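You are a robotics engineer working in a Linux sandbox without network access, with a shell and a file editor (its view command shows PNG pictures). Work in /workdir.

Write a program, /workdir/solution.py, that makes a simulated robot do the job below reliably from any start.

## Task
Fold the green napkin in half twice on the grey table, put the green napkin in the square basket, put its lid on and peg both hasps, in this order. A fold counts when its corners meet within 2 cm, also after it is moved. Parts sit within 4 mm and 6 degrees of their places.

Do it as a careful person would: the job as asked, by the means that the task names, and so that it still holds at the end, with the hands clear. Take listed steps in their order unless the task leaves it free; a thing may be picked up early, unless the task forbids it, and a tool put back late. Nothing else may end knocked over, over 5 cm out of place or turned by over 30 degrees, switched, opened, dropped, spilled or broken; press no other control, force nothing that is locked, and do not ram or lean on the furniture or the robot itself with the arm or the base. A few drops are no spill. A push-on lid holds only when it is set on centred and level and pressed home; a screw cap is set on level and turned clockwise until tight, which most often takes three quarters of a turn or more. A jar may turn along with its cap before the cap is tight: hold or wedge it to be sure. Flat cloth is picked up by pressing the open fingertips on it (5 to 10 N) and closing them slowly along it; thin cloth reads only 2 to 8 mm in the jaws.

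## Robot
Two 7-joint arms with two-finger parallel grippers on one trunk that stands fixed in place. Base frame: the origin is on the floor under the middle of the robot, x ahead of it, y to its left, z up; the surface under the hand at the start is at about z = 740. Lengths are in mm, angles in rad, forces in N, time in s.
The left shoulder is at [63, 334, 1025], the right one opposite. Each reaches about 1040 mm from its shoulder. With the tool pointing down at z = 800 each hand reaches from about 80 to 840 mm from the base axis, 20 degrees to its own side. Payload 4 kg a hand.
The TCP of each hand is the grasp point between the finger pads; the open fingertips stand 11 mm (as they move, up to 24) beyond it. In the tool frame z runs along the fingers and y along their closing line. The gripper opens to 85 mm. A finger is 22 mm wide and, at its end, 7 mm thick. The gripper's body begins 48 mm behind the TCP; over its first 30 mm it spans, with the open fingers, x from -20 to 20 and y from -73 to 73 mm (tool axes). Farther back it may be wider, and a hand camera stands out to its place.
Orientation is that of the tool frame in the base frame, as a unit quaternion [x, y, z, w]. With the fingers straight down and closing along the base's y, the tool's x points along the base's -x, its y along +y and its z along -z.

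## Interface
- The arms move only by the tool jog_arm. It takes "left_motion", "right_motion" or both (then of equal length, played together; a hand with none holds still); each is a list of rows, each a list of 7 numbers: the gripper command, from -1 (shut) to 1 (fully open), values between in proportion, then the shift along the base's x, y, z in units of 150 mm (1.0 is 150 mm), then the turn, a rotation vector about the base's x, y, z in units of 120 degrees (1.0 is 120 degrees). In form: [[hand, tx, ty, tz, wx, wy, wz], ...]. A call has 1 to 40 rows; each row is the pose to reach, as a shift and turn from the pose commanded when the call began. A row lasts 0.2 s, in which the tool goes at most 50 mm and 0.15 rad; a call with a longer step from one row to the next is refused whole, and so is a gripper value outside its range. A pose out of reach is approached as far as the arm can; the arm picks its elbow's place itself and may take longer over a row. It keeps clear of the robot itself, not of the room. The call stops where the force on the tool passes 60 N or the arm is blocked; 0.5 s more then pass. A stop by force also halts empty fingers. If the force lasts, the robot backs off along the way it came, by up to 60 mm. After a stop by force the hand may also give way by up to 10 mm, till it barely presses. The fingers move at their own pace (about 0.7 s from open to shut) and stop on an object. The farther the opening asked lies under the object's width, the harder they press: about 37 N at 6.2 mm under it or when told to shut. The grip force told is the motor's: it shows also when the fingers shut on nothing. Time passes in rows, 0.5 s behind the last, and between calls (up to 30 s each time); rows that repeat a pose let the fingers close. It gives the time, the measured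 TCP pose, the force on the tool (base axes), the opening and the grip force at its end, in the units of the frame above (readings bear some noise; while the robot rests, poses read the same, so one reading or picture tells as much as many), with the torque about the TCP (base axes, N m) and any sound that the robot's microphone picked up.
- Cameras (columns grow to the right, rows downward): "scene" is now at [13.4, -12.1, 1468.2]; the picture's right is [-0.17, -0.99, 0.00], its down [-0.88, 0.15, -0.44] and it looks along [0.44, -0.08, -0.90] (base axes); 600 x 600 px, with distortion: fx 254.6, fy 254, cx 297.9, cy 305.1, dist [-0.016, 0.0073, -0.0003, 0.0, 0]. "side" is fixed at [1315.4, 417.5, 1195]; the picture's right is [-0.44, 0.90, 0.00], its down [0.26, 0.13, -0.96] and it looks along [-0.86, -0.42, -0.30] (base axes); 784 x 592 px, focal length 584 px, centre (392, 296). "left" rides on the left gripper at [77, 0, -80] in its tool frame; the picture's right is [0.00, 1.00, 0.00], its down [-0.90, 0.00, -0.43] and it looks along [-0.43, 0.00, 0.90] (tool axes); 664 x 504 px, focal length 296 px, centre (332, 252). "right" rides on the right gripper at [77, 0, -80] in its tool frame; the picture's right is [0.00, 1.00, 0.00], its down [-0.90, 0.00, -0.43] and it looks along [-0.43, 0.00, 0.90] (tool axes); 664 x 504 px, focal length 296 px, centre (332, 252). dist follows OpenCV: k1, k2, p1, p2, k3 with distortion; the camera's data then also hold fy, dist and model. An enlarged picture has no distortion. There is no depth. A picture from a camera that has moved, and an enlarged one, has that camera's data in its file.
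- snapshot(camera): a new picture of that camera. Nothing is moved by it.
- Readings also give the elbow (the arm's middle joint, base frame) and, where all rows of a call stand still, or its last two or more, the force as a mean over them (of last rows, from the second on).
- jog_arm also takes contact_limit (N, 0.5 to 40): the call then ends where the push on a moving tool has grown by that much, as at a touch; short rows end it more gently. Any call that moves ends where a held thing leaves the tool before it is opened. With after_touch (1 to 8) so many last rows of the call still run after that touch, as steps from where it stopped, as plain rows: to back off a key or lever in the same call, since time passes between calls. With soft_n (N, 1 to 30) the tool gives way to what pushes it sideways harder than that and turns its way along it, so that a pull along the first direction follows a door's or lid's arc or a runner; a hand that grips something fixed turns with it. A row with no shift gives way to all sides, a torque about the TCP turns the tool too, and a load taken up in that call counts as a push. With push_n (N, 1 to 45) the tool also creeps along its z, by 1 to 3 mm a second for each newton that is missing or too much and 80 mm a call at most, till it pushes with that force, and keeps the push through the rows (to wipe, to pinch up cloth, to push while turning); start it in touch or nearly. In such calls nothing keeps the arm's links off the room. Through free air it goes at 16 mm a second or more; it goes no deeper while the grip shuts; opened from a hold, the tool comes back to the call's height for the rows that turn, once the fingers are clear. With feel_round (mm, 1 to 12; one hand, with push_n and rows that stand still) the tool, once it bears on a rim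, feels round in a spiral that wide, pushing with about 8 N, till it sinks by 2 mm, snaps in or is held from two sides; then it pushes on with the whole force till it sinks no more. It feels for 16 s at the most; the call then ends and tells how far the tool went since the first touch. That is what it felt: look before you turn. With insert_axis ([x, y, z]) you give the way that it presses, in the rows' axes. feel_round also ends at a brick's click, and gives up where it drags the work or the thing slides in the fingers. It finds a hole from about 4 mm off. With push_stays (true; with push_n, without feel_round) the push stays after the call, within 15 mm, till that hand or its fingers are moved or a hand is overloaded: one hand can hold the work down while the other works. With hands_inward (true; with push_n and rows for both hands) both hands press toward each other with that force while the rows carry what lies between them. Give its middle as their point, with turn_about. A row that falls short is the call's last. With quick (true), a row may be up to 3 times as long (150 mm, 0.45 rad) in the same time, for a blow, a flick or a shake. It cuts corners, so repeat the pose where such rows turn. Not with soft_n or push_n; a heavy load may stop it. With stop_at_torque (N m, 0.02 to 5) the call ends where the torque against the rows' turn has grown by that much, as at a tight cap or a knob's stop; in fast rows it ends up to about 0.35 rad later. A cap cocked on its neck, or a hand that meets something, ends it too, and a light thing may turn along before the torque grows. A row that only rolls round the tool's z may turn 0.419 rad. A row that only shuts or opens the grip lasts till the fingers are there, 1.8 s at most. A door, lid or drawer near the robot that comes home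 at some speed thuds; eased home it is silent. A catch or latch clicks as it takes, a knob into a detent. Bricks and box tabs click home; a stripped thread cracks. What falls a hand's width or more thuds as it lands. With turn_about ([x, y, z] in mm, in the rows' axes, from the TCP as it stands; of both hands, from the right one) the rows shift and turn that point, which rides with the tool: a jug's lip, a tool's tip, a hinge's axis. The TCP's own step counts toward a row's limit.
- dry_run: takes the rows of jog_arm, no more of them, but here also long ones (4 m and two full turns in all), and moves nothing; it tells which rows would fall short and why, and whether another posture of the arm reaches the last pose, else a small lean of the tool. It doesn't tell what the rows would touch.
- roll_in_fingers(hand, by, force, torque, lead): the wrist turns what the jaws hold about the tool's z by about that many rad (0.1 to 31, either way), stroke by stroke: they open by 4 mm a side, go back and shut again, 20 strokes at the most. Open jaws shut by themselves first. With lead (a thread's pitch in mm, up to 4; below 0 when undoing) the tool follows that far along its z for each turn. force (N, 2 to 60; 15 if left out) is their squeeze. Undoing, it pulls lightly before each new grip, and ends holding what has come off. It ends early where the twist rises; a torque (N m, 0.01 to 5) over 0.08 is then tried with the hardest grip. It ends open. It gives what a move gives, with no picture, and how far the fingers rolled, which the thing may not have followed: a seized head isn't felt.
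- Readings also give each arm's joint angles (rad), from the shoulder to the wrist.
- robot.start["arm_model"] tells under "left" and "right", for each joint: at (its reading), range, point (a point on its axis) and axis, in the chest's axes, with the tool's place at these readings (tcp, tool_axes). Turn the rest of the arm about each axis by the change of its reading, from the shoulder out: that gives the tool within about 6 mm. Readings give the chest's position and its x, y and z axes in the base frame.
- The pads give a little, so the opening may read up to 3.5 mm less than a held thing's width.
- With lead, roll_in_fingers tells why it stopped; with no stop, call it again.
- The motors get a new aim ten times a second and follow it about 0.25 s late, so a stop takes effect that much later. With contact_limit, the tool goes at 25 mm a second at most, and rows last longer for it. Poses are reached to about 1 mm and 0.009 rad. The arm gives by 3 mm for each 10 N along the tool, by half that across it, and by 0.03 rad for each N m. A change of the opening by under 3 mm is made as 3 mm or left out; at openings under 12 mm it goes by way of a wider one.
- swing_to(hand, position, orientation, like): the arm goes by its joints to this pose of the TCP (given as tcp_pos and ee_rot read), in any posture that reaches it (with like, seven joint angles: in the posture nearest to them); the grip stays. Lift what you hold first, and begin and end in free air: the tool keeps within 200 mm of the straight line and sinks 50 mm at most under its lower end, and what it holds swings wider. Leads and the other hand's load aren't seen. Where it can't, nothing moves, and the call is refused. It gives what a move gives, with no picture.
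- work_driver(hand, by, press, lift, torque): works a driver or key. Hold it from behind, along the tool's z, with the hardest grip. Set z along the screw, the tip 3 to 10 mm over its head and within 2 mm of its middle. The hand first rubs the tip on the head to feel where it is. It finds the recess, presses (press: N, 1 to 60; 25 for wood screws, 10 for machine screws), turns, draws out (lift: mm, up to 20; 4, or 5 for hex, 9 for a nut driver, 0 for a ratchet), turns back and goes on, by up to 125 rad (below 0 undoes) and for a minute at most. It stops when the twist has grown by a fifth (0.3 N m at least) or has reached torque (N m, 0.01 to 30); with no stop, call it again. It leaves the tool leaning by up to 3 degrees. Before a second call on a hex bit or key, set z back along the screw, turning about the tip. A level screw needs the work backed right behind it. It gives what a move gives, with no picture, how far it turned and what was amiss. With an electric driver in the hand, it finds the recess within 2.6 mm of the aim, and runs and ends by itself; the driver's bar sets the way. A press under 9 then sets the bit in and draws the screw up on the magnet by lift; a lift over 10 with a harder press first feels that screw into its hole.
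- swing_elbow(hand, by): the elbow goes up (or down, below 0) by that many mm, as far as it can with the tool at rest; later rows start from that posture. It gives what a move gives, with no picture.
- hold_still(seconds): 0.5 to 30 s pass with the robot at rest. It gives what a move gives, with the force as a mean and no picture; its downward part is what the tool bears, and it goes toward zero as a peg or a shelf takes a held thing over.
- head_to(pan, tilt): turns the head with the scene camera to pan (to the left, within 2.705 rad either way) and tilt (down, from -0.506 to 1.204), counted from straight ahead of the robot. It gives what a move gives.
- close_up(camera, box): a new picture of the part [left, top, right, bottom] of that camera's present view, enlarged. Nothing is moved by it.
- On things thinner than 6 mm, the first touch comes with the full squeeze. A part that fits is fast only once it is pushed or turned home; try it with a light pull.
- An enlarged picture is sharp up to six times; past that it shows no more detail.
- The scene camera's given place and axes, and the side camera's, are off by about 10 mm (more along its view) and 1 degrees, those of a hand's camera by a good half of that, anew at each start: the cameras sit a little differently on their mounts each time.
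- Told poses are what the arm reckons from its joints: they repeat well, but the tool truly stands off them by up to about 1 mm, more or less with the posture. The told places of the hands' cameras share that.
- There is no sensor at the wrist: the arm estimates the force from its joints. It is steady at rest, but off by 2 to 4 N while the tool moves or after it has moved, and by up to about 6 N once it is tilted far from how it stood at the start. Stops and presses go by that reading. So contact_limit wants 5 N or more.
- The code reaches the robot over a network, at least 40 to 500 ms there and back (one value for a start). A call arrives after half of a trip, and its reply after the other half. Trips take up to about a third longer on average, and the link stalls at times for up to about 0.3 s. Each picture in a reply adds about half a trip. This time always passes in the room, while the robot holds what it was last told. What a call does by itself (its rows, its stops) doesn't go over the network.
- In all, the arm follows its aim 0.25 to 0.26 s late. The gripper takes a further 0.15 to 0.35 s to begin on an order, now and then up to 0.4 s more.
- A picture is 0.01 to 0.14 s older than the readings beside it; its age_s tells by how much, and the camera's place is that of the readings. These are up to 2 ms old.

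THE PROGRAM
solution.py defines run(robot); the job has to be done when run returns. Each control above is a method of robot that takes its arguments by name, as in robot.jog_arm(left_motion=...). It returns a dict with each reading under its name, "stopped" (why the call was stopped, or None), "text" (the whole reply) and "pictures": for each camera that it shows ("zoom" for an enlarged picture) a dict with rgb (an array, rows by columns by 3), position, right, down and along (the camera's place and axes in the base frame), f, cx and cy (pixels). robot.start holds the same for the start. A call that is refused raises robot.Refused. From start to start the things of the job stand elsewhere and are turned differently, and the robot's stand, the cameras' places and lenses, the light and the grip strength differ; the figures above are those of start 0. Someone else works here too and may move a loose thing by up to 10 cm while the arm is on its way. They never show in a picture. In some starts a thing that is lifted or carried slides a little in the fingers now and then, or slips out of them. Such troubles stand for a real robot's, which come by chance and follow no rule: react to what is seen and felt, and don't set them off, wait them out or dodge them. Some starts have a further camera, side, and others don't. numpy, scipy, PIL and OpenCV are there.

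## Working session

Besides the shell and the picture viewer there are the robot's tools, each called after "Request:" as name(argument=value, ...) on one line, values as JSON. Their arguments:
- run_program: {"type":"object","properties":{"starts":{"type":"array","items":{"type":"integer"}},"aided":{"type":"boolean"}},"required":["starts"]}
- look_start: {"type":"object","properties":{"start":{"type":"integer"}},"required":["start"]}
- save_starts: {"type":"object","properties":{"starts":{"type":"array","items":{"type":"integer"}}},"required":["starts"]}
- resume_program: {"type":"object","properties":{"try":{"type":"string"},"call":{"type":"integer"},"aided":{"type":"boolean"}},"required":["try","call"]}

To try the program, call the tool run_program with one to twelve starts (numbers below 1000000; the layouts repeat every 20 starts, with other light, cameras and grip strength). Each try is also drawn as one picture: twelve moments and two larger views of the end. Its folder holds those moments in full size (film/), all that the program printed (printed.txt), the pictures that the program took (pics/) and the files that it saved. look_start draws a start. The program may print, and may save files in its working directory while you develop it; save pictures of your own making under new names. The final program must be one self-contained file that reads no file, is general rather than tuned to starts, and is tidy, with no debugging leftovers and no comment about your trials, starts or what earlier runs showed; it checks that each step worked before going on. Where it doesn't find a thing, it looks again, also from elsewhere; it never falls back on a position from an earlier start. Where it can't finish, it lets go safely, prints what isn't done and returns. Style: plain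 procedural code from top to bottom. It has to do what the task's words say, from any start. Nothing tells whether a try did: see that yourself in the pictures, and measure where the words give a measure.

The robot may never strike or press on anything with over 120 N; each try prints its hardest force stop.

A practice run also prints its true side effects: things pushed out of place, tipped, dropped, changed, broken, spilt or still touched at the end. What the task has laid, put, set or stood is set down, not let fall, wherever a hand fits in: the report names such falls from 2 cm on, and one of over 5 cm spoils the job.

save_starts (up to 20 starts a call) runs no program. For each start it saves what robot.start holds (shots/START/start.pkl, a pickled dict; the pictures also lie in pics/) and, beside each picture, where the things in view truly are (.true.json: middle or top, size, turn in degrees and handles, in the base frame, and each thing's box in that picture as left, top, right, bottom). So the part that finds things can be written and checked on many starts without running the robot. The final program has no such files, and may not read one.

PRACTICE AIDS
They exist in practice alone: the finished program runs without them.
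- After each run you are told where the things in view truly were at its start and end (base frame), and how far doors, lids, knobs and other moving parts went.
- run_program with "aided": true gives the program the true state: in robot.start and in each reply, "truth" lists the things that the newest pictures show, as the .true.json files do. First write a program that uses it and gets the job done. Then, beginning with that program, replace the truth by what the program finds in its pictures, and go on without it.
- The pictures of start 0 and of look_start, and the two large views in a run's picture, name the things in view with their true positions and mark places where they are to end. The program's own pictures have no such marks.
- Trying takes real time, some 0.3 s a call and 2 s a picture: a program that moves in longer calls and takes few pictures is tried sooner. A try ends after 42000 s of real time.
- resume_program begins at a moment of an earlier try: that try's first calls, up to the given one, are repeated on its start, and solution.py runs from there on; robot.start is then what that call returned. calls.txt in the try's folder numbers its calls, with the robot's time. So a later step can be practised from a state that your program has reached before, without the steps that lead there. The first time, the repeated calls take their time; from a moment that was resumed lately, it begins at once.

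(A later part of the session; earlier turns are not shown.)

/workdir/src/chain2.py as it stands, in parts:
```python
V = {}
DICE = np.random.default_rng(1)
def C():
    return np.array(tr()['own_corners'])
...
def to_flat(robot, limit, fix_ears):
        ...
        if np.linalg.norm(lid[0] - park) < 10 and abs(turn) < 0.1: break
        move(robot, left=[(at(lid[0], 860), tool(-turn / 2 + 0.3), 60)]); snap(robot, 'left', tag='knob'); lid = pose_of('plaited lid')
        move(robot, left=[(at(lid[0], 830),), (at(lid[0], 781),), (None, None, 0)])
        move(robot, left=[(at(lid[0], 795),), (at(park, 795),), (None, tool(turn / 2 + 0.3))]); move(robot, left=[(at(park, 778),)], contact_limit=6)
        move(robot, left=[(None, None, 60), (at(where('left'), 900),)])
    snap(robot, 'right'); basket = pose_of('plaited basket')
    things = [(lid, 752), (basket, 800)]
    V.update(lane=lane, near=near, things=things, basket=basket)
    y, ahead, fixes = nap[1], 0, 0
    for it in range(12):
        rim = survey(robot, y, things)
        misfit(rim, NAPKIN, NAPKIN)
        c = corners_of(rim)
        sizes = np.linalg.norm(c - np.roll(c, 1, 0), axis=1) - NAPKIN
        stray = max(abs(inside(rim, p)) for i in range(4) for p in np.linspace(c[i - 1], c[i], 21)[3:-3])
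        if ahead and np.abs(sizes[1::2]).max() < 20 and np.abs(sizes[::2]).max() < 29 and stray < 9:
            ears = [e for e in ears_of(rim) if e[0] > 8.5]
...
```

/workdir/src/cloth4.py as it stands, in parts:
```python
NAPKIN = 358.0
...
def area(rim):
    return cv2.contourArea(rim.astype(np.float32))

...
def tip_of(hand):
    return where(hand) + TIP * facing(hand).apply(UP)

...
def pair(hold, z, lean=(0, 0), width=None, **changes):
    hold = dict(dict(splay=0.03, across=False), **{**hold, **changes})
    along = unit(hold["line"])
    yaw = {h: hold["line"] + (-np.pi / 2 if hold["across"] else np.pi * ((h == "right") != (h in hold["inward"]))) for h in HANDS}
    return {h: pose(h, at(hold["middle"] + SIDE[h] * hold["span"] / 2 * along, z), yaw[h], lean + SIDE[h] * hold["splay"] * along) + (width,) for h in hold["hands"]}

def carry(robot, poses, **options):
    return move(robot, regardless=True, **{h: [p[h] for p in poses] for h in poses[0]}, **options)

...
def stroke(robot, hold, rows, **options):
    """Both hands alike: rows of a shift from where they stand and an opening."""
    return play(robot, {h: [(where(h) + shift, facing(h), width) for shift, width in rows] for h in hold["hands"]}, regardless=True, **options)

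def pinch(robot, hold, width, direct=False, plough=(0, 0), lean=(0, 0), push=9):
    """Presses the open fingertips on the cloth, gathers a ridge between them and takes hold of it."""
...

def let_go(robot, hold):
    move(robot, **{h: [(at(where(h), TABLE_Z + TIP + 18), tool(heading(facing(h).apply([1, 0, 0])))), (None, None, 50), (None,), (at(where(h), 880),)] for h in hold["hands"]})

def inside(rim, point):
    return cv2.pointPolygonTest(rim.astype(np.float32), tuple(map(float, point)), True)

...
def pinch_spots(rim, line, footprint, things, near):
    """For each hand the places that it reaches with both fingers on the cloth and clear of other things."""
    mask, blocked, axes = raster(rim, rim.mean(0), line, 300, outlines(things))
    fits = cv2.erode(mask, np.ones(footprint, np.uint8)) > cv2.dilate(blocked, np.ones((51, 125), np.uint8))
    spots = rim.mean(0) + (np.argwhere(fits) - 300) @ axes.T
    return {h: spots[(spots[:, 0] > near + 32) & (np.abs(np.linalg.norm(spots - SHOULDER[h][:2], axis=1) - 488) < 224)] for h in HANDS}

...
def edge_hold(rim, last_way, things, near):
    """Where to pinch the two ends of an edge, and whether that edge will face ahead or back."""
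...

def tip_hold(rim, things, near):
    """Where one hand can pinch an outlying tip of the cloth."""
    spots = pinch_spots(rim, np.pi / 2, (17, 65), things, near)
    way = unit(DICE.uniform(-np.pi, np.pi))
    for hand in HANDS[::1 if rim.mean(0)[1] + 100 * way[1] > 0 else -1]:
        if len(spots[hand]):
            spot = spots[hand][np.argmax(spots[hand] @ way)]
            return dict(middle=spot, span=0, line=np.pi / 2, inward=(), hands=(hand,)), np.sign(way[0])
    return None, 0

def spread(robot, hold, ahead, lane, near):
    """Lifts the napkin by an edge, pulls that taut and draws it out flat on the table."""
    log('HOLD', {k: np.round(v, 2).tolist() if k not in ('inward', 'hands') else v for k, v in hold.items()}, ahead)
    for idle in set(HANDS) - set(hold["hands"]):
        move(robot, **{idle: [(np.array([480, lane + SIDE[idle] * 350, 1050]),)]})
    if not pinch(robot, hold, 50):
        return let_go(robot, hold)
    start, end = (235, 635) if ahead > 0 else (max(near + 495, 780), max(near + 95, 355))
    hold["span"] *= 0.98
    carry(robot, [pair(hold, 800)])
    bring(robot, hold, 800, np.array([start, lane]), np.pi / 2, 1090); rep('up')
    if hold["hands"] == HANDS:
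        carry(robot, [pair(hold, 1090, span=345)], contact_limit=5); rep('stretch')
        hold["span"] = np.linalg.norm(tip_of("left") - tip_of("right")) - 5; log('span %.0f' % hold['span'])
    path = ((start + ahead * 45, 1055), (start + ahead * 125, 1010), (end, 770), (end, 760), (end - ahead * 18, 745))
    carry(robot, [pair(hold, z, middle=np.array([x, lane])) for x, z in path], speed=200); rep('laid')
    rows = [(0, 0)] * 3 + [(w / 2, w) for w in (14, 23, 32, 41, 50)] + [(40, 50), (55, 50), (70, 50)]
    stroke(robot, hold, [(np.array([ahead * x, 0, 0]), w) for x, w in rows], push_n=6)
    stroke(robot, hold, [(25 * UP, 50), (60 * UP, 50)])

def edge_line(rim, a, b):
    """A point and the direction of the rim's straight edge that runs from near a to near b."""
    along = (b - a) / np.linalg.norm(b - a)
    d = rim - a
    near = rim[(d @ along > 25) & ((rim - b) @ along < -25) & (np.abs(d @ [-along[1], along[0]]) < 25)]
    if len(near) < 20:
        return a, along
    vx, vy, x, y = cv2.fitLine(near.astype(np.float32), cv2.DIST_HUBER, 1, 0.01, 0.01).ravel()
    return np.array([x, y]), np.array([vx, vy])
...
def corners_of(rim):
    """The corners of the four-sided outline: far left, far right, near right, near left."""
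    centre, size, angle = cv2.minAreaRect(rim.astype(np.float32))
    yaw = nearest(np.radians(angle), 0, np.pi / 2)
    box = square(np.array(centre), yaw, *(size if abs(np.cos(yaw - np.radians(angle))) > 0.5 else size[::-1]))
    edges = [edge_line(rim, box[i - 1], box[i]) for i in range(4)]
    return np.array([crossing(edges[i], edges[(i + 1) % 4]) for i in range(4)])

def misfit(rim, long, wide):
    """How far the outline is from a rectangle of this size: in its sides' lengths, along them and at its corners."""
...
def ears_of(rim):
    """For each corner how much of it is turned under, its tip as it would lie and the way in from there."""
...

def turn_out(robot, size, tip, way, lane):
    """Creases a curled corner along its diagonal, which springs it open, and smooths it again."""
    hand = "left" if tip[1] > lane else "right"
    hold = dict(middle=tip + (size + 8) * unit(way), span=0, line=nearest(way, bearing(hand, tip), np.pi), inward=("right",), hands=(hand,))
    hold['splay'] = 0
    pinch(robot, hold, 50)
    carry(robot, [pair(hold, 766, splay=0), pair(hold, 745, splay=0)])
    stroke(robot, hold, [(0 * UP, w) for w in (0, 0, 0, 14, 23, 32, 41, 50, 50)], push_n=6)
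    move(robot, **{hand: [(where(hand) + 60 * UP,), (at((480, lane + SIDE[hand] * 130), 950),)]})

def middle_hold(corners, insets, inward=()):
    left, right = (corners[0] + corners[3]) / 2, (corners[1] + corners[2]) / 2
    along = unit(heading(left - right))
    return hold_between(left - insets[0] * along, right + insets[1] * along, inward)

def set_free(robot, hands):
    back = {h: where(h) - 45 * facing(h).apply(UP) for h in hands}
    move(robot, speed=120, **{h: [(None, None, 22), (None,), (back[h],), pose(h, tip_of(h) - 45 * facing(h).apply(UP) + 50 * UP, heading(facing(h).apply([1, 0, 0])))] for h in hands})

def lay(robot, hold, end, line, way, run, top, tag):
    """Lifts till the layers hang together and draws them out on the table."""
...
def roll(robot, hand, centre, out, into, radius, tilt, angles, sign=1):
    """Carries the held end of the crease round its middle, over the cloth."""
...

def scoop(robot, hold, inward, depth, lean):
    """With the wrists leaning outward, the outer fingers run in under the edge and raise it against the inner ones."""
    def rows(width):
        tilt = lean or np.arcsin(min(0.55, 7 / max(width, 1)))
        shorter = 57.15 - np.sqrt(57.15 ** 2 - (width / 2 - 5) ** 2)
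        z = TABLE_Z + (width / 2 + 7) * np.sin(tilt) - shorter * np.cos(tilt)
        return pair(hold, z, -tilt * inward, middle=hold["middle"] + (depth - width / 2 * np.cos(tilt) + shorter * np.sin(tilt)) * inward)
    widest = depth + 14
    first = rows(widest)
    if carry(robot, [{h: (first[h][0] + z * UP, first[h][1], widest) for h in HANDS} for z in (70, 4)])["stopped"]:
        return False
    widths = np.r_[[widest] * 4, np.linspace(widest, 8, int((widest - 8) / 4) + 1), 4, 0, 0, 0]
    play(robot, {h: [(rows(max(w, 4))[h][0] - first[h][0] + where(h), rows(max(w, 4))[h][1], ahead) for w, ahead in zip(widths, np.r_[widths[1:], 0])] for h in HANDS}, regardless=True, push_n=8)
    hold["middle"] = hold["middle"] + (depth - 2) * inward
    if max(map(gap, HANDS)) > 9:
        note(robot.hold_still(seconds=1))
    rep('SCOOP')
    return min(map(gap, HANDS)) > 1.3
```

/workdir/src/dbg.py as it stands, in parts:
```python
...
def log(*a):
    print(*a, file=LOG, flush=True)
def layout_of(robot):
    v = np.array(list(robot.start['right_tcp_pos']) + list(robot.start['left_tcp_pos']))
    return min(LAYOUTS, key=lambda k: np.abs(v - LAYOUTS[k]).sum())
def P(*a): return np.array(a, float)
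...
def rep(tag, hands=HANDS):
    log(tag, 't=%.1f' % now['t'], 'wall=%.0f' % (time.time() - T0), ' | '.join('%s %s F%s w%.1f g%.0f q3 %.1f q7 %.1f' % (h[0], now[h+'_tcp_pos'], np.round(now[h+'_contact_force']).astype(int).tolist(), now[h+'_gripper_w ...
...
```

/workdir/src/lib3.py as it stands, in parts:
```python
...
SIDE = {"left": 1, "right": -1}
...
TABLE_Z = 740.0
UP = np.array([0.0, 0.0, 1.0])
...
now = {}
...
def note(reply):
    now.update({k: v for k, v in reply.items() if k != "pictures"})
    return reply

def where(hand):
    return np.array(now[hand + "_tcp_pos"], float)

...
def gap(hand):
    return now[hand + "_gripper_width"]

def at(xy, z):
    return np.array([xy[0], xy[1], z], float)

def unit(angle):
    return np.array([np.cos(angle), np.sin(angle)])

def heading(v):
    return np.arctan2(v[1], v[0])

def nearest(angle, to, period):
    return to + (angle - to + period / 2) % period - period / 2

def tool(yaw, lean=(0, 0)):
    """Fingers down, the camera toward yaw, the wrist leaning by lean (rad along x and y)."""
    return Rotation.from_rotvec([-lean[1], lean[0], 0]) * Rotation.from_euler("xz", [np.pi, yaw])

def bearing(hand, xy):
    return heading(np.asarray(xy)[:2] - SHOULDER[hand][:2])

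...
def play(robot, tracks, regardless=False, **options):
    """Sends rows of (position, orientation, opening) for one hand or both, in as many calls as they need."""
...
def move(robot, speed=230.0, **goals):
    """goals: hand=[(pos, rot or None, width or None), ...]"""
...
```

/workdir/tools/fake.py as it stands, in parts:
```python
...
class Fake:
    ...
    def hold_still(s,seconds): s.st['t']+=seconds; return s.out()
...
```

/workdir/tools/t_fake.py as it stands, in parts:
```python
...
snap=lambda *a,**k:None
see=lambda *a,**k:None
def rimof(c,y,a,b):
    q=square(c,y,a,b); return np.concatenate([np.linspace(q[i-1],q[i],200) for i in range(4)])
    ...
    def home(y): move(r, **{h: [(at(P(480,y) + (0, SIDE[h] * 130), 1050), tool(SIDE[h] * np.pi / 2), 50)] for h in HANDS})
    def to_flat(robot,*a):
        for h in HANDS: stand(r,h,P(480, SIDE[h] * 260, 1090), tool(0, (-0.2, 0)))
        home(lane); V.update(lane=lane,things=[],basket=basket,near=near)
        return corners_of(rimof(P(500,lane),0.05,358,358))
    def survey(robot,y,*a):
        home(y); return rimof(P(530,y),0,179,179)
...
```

View /workdir/v/a.png

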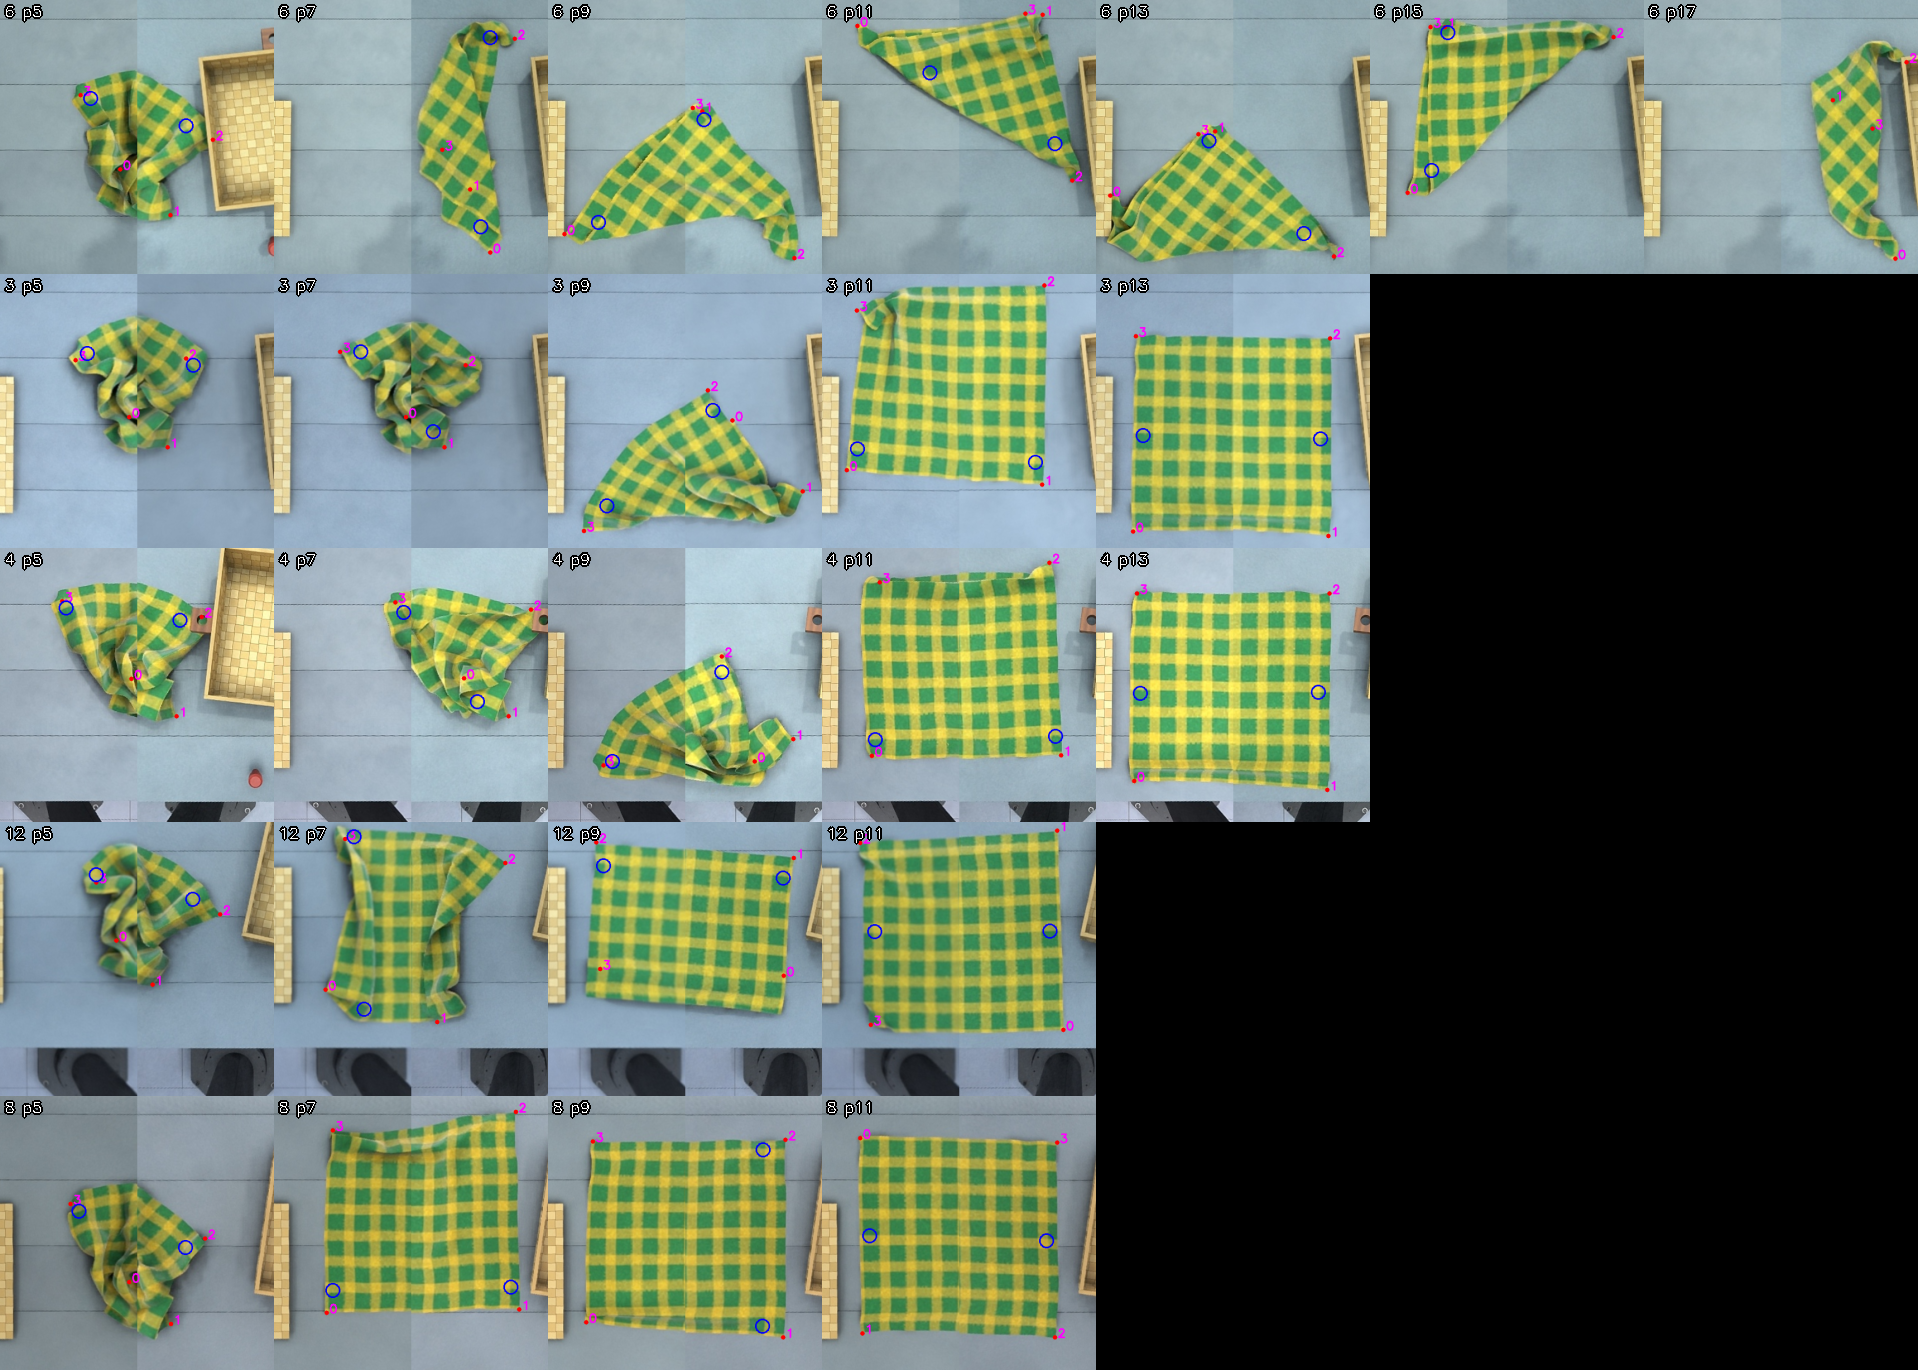

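```bash
cd /workdir && python - <<'E'
s=open('src/cloth4.py').read()
s=s.replace('''def tip_hold(rim, things, near):
    """Where one hand can pinch an outlying tip of the cloth."""
    spots = pinch_spots(rim, np.pi / 2, (17, 65), things, near)
    way = unit(DICE.uniform(-np.pi, np.pi))
''','''def tip_hold(rim, things, near, deep=False):
    """Where one hand can pinch an outlying tip of the cloth, or the top layer alone."""
    spots = pinch_spots(rim, np.pi / 2, (71, 111) if deep else (17, 65), things, near)
    way = unit(DICE.uniform(-np.pi, np.pi))
    if deep:
        tips = cv2.approxPolyDP(cv2.convexHull(rim.astype(np.float32)), 15, True)[:, 0]
        i = np.argmax(np.linalg.norm(tips - np.roll(tips, 1, 0), axis=1))
        way = unit(heading(tips[i] - tips[i - 1]) + np.pi / 2)
        way *= np.sign(way @ (rim.mean(0) - tips[i]))
''')
s=s.replace('''        return let_go(robot, hold)
    start, end''','''        let_go(robot, hold)
        return False
    start, end''')
s=s.replace('''    path = ((start + ahead * 45, 1055)''','''    dwell(robot, hold['hands'][0])
    path = ((start + ahead * 45, 1055)''')
s=s.replace('''    stroke(robot, hold, [(25 * UP, 50), (60 * UP, 50)])
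''','''    stroke(robot, hold, [(25 * UP, 50), (60 * UP, 50)])
    return True

def dwell(robot, hand):
    for n in range(V['dwell'] + 1):
        snap(robot, hand, tag='air'); c = C()
        if c[3, 2] > 850: return
        log('AIR', n, (c[3] - c[2]).round(), (c[3] - c[0]).round(), np.linalg.norm(c[3] - c[[2, 0]], axis=1).round(), np.linalg.norm(c[1] - c[[2, 0]], axis=1).round())
        if n < V['dwell']: note(robot.hold_still(seconds=3))
''')
a=s.index('def turn_out'); b=s.index('def middle_hold')
s=s[:a]+'''def turn_out(robot, size, tip, way, lane):
    """Raises a ridge along the diagonal behind a tucked corner, which lets it spring open, and smooths it again."""
    hand = "left" if tip[1] > lane else "right"
    back, width = V['fix'][V['fixes'] % len(V['fix'])]; V['fixes'] += 1
    hold = dict(middle=tip + (2 * max(size, 12) + back) * unit(way), span=0, line=nearest(way, bearing(hand, tip), np.pi), inward=("right",), hands=(hand,), splay=0)
    pinch(robot, hold, width, direct=True)
    carry(robot, [pair(hold, 785)])
    for n in range(3):
        snap(robot, hand, tag='fix'); log('FIX', back, width, (C()[3] - tip_of(hand)).round(), np.linalg.norm(C()[3] - tip_of(hand)).round())
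        if n < 2: note(robot.hold_still(seconds=2))
    carry(robot, [pair(hold, 745)])
    stroke(robot, hold, [(0 * UP, w) for w in (0, 0, 0, 14, 23, 32, 41, width, width)], push_n=6)
    move(robot, **{hand: [(where(hand) + 60 * UP,), (at((480, lane + SIDE[hand] * 130), 950),)]})

'''+s[b:]
a=s.index('def scoop')
s=s[:a]+'''def scoop(robot, hold, inward, depth, rise, follow):
    """The inner finger pins the layers while the outer one raises their fold against it."""
    hand, widest = hold["hands"][0], depth + 12
    def rows(width):
        tilt = np.arcsin(min(0.3, rise / max(width, 1)))
        shorter = 57.15 - np.sqrt(57.15 ** 2 - (width / 2 - 5) ** 2)
        z = TABLE_Z + (width / 2 + 7) * np.sin(tilt) - shorter * np.cos(tilt)
        return pair(hold, z, -tilt * inward, middle=hold["middle"] + (depth - follow * (widest - width) / 2 - width / 2 * np.cos(tilt) + shorter * np.sin(tilt)) * inward)[hand]
    first = rows(widest)
    if carry(robot, [{hand: (first[0] + z * UP, first[1], widest)} for z in (80, 40, 4)])["stopped"]:
        return False
    see(robot, 'Tdown')
    widths = np.r_[[widest] * 4, np.linspace(widest, 8, int((widest - 8) / 4) + 1), 4, 0, 0, 0]
    play(robot, {hand: [(rows(max(w, 4))[0] - first[0] + where(hand), rows(max(w, 4))[1], ahead) for w, ahead in zip(widths, np.r_[widths[1:], 0])]}, regardless=True, push_n=8)
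    hold["middle"] = tip_of(hand)[:2]
    if gap(hand) > 9:
        note(robot.hold_still(seconds=1))
    rep('SCOOP')
    return gap(hand) > 1.3

def haul(robot, hold, basket, length, top):
    """Draws the packet by its fold over the basket's wall and lays it on the bottom."""
    centre, way = basket[0], unit(nearest(basket[1], -np.pi / 2, np.pi / 2))
    start, gate = hold["middle"], centre - 150 * way
    reach = np.linalg.norm(gate - start)
    knots = np.array([start, start + reach / 3 * unit(hold["line"] - np.pi / 2), gate - reach / 3 * way, gate])
    rows = []
    for s in np.linspace(0, 1, 7)[1:]:
        middle = np.array([(1 - s) ** 3, 3 * s * (1 - s) ** 2, 3 * s * s * (1 - s), s ** 3]) @ knots
        ahead = np.array([(1 - s) ** 2, 2 * s * (1 - s), s * s]) @ np.diff(knots, axis=0)
        rows.append(pair(hold, 741 + (top - 741) * min(1, s + 0.2), middle=middle, line=heading(ahead) + np.pi / 2))
    hold["line"] = heading(way) + np.pi / 2
    see(robot, 'Tshut')
    carry(robot, rows, speed=150); see(robot, 'Tgate', 'left')
    carry(robot, [pair(hold, z, middle=centre + d * way) for d, z in ((-85, top), (-45, 790))], speed=120); see(robot, 'Trim', 'left')
    carry(robot, [pair(hold, z, middle=centre + d * way) for d, z in ((0, 765), (length - 80, 753))], speed=120); see(robot, 'Tin', 'left')
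    stroke(robot, hold, [(at(way * w / 2, 0), w) for w in (14, 20, 24, 24, 24)] + [(at(way * 12, z), 24) for z in (25, 50, 80, 120)])
'''
open('src/cloth5.py','w').write(s)
s=open('src/chain2.py').read()
a=s.index('    y, ahead, fixes')
s=s[:a]+'''    y, ahead, fixes, areas = nap[1], 0, 0, []
    for it in range(14):
        rim = survey(robot, y, things)
        misfit(rim, NAPKIN, NAPKIN)
        c = corners_of(rim)
        sizes = np.linalg.norm(c - np.roll(c, 1, 0), axis=1) - NAPKIN
        stray = max(abs(inside(rim, p)) for i in range(4) for p in np.linspace(c[i - 1], c[i], 21)[3:-3])
        if ahead and np.abs(sizes[1::2]).max() < 20 and np.abs(sizes[::2]).max() < 29 and stray < 9:
            ears = [e for e in ears_of(rim) if e[0] > 8.5]
            log('TRUE', np.linalg.norm(C() - np.roll(C(), 1, 0), axis=1).round())
            if not ears or fixes >= 3 or now['t'] > limit: break
            fixes += 1
            for ear in ears: turn_out(robot, *ear, lane)
            continue
        if now['t'] > limit + 30: return
        areas.append(area(rim) / NAPKIN ** 2)
        hold = None
        if len(areas) >= 3 and max(areas[-3:]) < 0.56 and min(areas[-2:]) > 0.36:
            hold, way = tip_hold(rim, [lid, basket], near, True); areas = []; log('DEEP')
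        if not hold: hold, way = edge_hold(rim, P(ahead, 0) if ahead or it > 1 else None, [lid, basket], near)
        if not hold: hold, way = tip_hold(rim, [lid, basket], near)
        if not hold: log('NO HOLD'); continue
        if V['flip'] and not ahead: way = -way
        if spread(robot, hold, way, lane, near): y, fixes, ahead = lane, 0, way
    else: return
    for held, free in ((0, 3), (1, 2)) if ahead > 0 else ((3, 0), (2, 1)):
        c[held] = c[free] + NAPKIN * unit(heading(c[held] - c[free]))
    return c
'''
open('src/chain3.py','w').write(s)
E
cat > src/exp19.py <<'E'
def watch(robot, hand, xy, side):
    move(robot, **{hand: [(at(xy + P(-20, side * 360), 960), tool(0, (0, side * 0.55)), 85)]})
def run(robot):
    note(robot.start); V['k'] = layout_of(robot); v = STARTS.index(V['k'])
    V.update(flip=v % 2, dwell=0 if v % 2 else 3, fix=[(30, 44), (20, 50), (45, 50)], fixes=v // 2, scoop=[(35, 0, 0), (48, 0, 0), (40, 5, 0), (50, 0, 1)][v // 3], top=[825, 845, 830][v % 3], tilt=[0.35, 0.55][v // 2 % 2])
    log('layout', V)
    c = to_flat(robot, 190, True)
    if c is None: return
    lane, things = V['lane'], V['things']
    hold, end, line, way = middle_hold(c, (19, 19)), P(480, lane), np.pi / 2, P(-1, 0)
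    if not pinch(robot, hold, 52): return
    snap(robot, 'left', tag='1shutL')
    lay(robot, hold, end, line, way, 260, 930, '1'); snap(robot, 'left', tag='1laidL')
    centre, out, radius = end + 20 * way, -unit(line), hold['span'] / 2
    set_free(robot, ['left'])
    watch(robot, 'left', centre - 90 * way, 1)
    see(robot, 'FOLD1', 'left')
    roll(robot, 'right', centre, out, -way, radius, V['tilt'], np.linspace(0, np.pi, 25)[1:]); see(robot, 'ROLL%02d' % (V['tilt'] * 10), 'left'); snap(robot, 'right', tag='own')
    set_free(robot, ['right'])
    move(robot, right=[(at(where('right'), 950),)])
    rim = survey(robot, lane + 85, things, 'fold2'); see(robot, 'FOLD2'); misfit(rim, NAPKIN / 2, NAPKIN / 2)
    if area(rim) > 1.7 * 179 ** 2: return
    c = corners_of(rim)
    hold = dict(middle=(c[1] + c[2]) / 2, span=0, line=heading(c[1] - c[2]), inward=('right',), hands=('right',), splay=0)
    move(robot, left=[(P(560, lane + 130, 1060), tool(0, (0, 0.75)), 85)])
    inward = unit(hold['line'] + np.pi / 2)
    if not scoop(robot, hold, inward, *V['scoop']): return
    length = ((c[0] + c[3]) / 2 - (c[1] + c[2]) / 2) @ inward - V['scoop'][0]
    haul(robot, hold, V['basket'], length, V['top'])
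    move(robot, right=[(at(V['basket'][0] - (60, 0), 980), tool(0), 85)]); see(robot, 'END')
STARTS = [0, 1, 3, 4, 6, 8, 9, 10, 12, 13, 16, 19]
E
cat src/lib3.py src/dbg.py src/cloth5.py src/cals.py src/chain3.py src/exp19.py > solution.py; cat tools/t_fake.py tools/fake.py
```

```text
import sys,os,json; sys.path.insert(0,'/workdir/tools'); os.chdir('/tmp')
from fake import *
exec(open('/workdir/solution.py').read())
snap=lambda *a,**k:None
see=lambda *a,**k:None
def rimof(c,y,a,b):
    q=square(c,y,a,b); return np.concatenate([np.linspace(q[i-1],q[i],200) for i in range(4)])
for k in STARTS:
    T=json.load(open(f'/workdir/shots/{k}/pics/000_scene.true.json'))['things']
    r=Fake(k,T); note(r.start)
    basket=pose_of('plaited basket'); near = tr(name='grey table')['top'][0] - 345
    lane = max([p[:, 1].max() for p in outlines([basket])]) + 215
    def home(y): move(r, **{h: [(at(P(480,y) + (0, SIDE[h] * 130), 1050), tool(SIDE[h] * np.pi / 2), 50)] for h in HANDS})
    def to_flat(robot,*a):
        for h in HANDS: stand(r,h,P(480, SIDE[h] * 260, 1090), tool(0, (-0.2, 0)))
        home(lane); V.update(lane=lane,things=[],basket=basket,near=near)
        return corners_of(rimof(P(500,lane),0.05,358,358))
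    def survey(robot,y,*a):
        home(y); return rimof(P(530,y),0,179,179)
    run(r)
    print(k,round(lane),V.get('way'),round(r.st['t']),len(r.bad),r.bad[::max(1,len(r.bad)//3)])
"""A kinematic stand-in for the robot: checks rows, reach and plain errors."""
import numpy as np, pickle
from scipy.spatial.transform import Rotation as R
class Refused(Exception): pass
class Fake:
    Refused=Refused
    def __init__(s,k,truth=None):
        s.start=pickle.load(open(f'/workdir/shots/{k}/start.pkl','rb')); s.st={k:v for k,v in s.start.items()}; s.st['stopped']=None
        if truth: s.st['truth']=s.start['truth']=truth
        s.bad=[]
    def out(s): return dict(s.st)
    def jog_arm(s,**kw):
        n=[len(kw[k]) for k in kw if k.endswith('_motion')]; assert len(set(n))==1 and 1<=n[0]<=40,n
        for h,sg in (('left',1),('right',-1)):
            m=kw.get(h+'_motion')
            if not m: continue
            p0=np.array(s.st[h+'_tcp_pos'],float); r0=R.from_quat(s.st[h+'_ee_rot']); p,r=p0,r0
            for row in m:
                q=p0+150*np.array(row[1:4]); t=R.from_rotvec(np.radians(120)*np.array(row[4:]))*r0
                assert np.linalg.norm(q-p)<=50 and (t*r.inv()).magnitude()<=0.15,(h,np.linalg.norm(q-p),(t*r.inv()).magnitude())
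                p,r=q,t; S=np.array([60,335*sg,1025]); d=np.linalg.norm(p-309.5*r.apply([0,0,1])-S)
                x=r.apply([1,0,0]); dy=(np.arctan2(x[1],x[0])-np.arctan2(*(p-S)[1::-1])+np.pi)%(2*np.pi)-np.pi
                if not 250<d<732 or (abs(dy)>2.8 and s.st['t']>3): s.bad.append((h,round(s.st['t'],1),p.round().tolist(),round(d),round(dy,2)))
            s.st[h+'_tcp_pos']=p.round(1).tolist(); s.st[h+'_ee_rot']=r.as_quat().tolist(); s.st[h+'_gripper_width']=max(2.3,(m[-1][0]+1)*42.5)
        s.st['t']+=0.2*n[0]+0.7
        return s.out()
    def swing_to(s,hand,position,orientation,like=None):
        s.st[hand+'_tcp_pos']=position; s.st[hand+'_ee_rot']=orientation; s.st['t']+=3; return s.out()
    def hold_still(s,seconds): s.st['t']+=seconds; return s.out()
    def snapshot(s,camera): return s.out()
```

```bash
cd /workdir && python - <<'E'
s=open('src/exp19.py').read()
s=s.replace("move(robot, left=[(P(560, lane + 130, 1060), tool(0, (0, 0.75)), 85)])","move(robot, left=[(P(540, lane + 260, 980), tool(0, (0, 0.8)), 85)])")
open('src/exp19.py','w').write(s)
s=open('src/cloth5.py').read()
s=s.replace("carry(robot, rows, speed=150); see(robot, 'Tgate', 'left')","carry(robot, rows, speed=150); move(robot, left=[(at(centre - 150 * way + (-20, 220), 950), tool(0, (0, 0.8)))]); see(robot, 'Tgate', 'left')")
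open('src/cloth5.py','w').write(s)
s=open('tools/t_fake.py').read()
s=s.replace("home(y); return rimof(P(530,y),0,179,179)","home(y); return rimof(P(545,y),0,179,179)")
open('tools/t_fake.py','w').write(s)
E
cat src/lib3.py src/dbg.py src/cloth5.py src/cals.py src/chain3.py src/exp19.py > solution.py; python tools/t_fake.py
```

```text
0 23 None 68 0 []
1 74 None 68 1 [('right', 36.7, [455.0, 235.0, 950.0], 732, np.float64(0.61))]
3 69 None 68 0 []
4 95 None 69 2 [('right', 36.7, [454.0, 255.0, 950.0], 738, np.float64(0.59)), ('right', 37.8, [455.0, 246.0, 954.0], 734, np.float64(0.47))]
6 31 None 69 0 []
8 25 None 69 0 []
9 52 None 68 0 []
10 29 None 68 0 []
12 149 None 69 1 [('right', 36.5, [453.0, 306.0, 950.0], 733, np.float64(0.56))]
13 60 None 69 0 []
16 135 None 68 0 []
19 -98 None 69 0 []
```

```bash
cd /workdir && sed -i "s/move(robot, right=\[(at(where('right'), 950),)\])/move(robot, right=[(at(where('right') - (0, 70, 0), 900),)])/" src/exp19.py && cat src/lib3.py src/dbg.py src/cloth5.py src/cals.py src/chain3.py src/exp19.py > solution.py; python tools/t_fake.py | awk '{print $5}' | tr '\n' ' '
```

```text
0 0 0 0 0 0 0 0 0 0 0 0 
```

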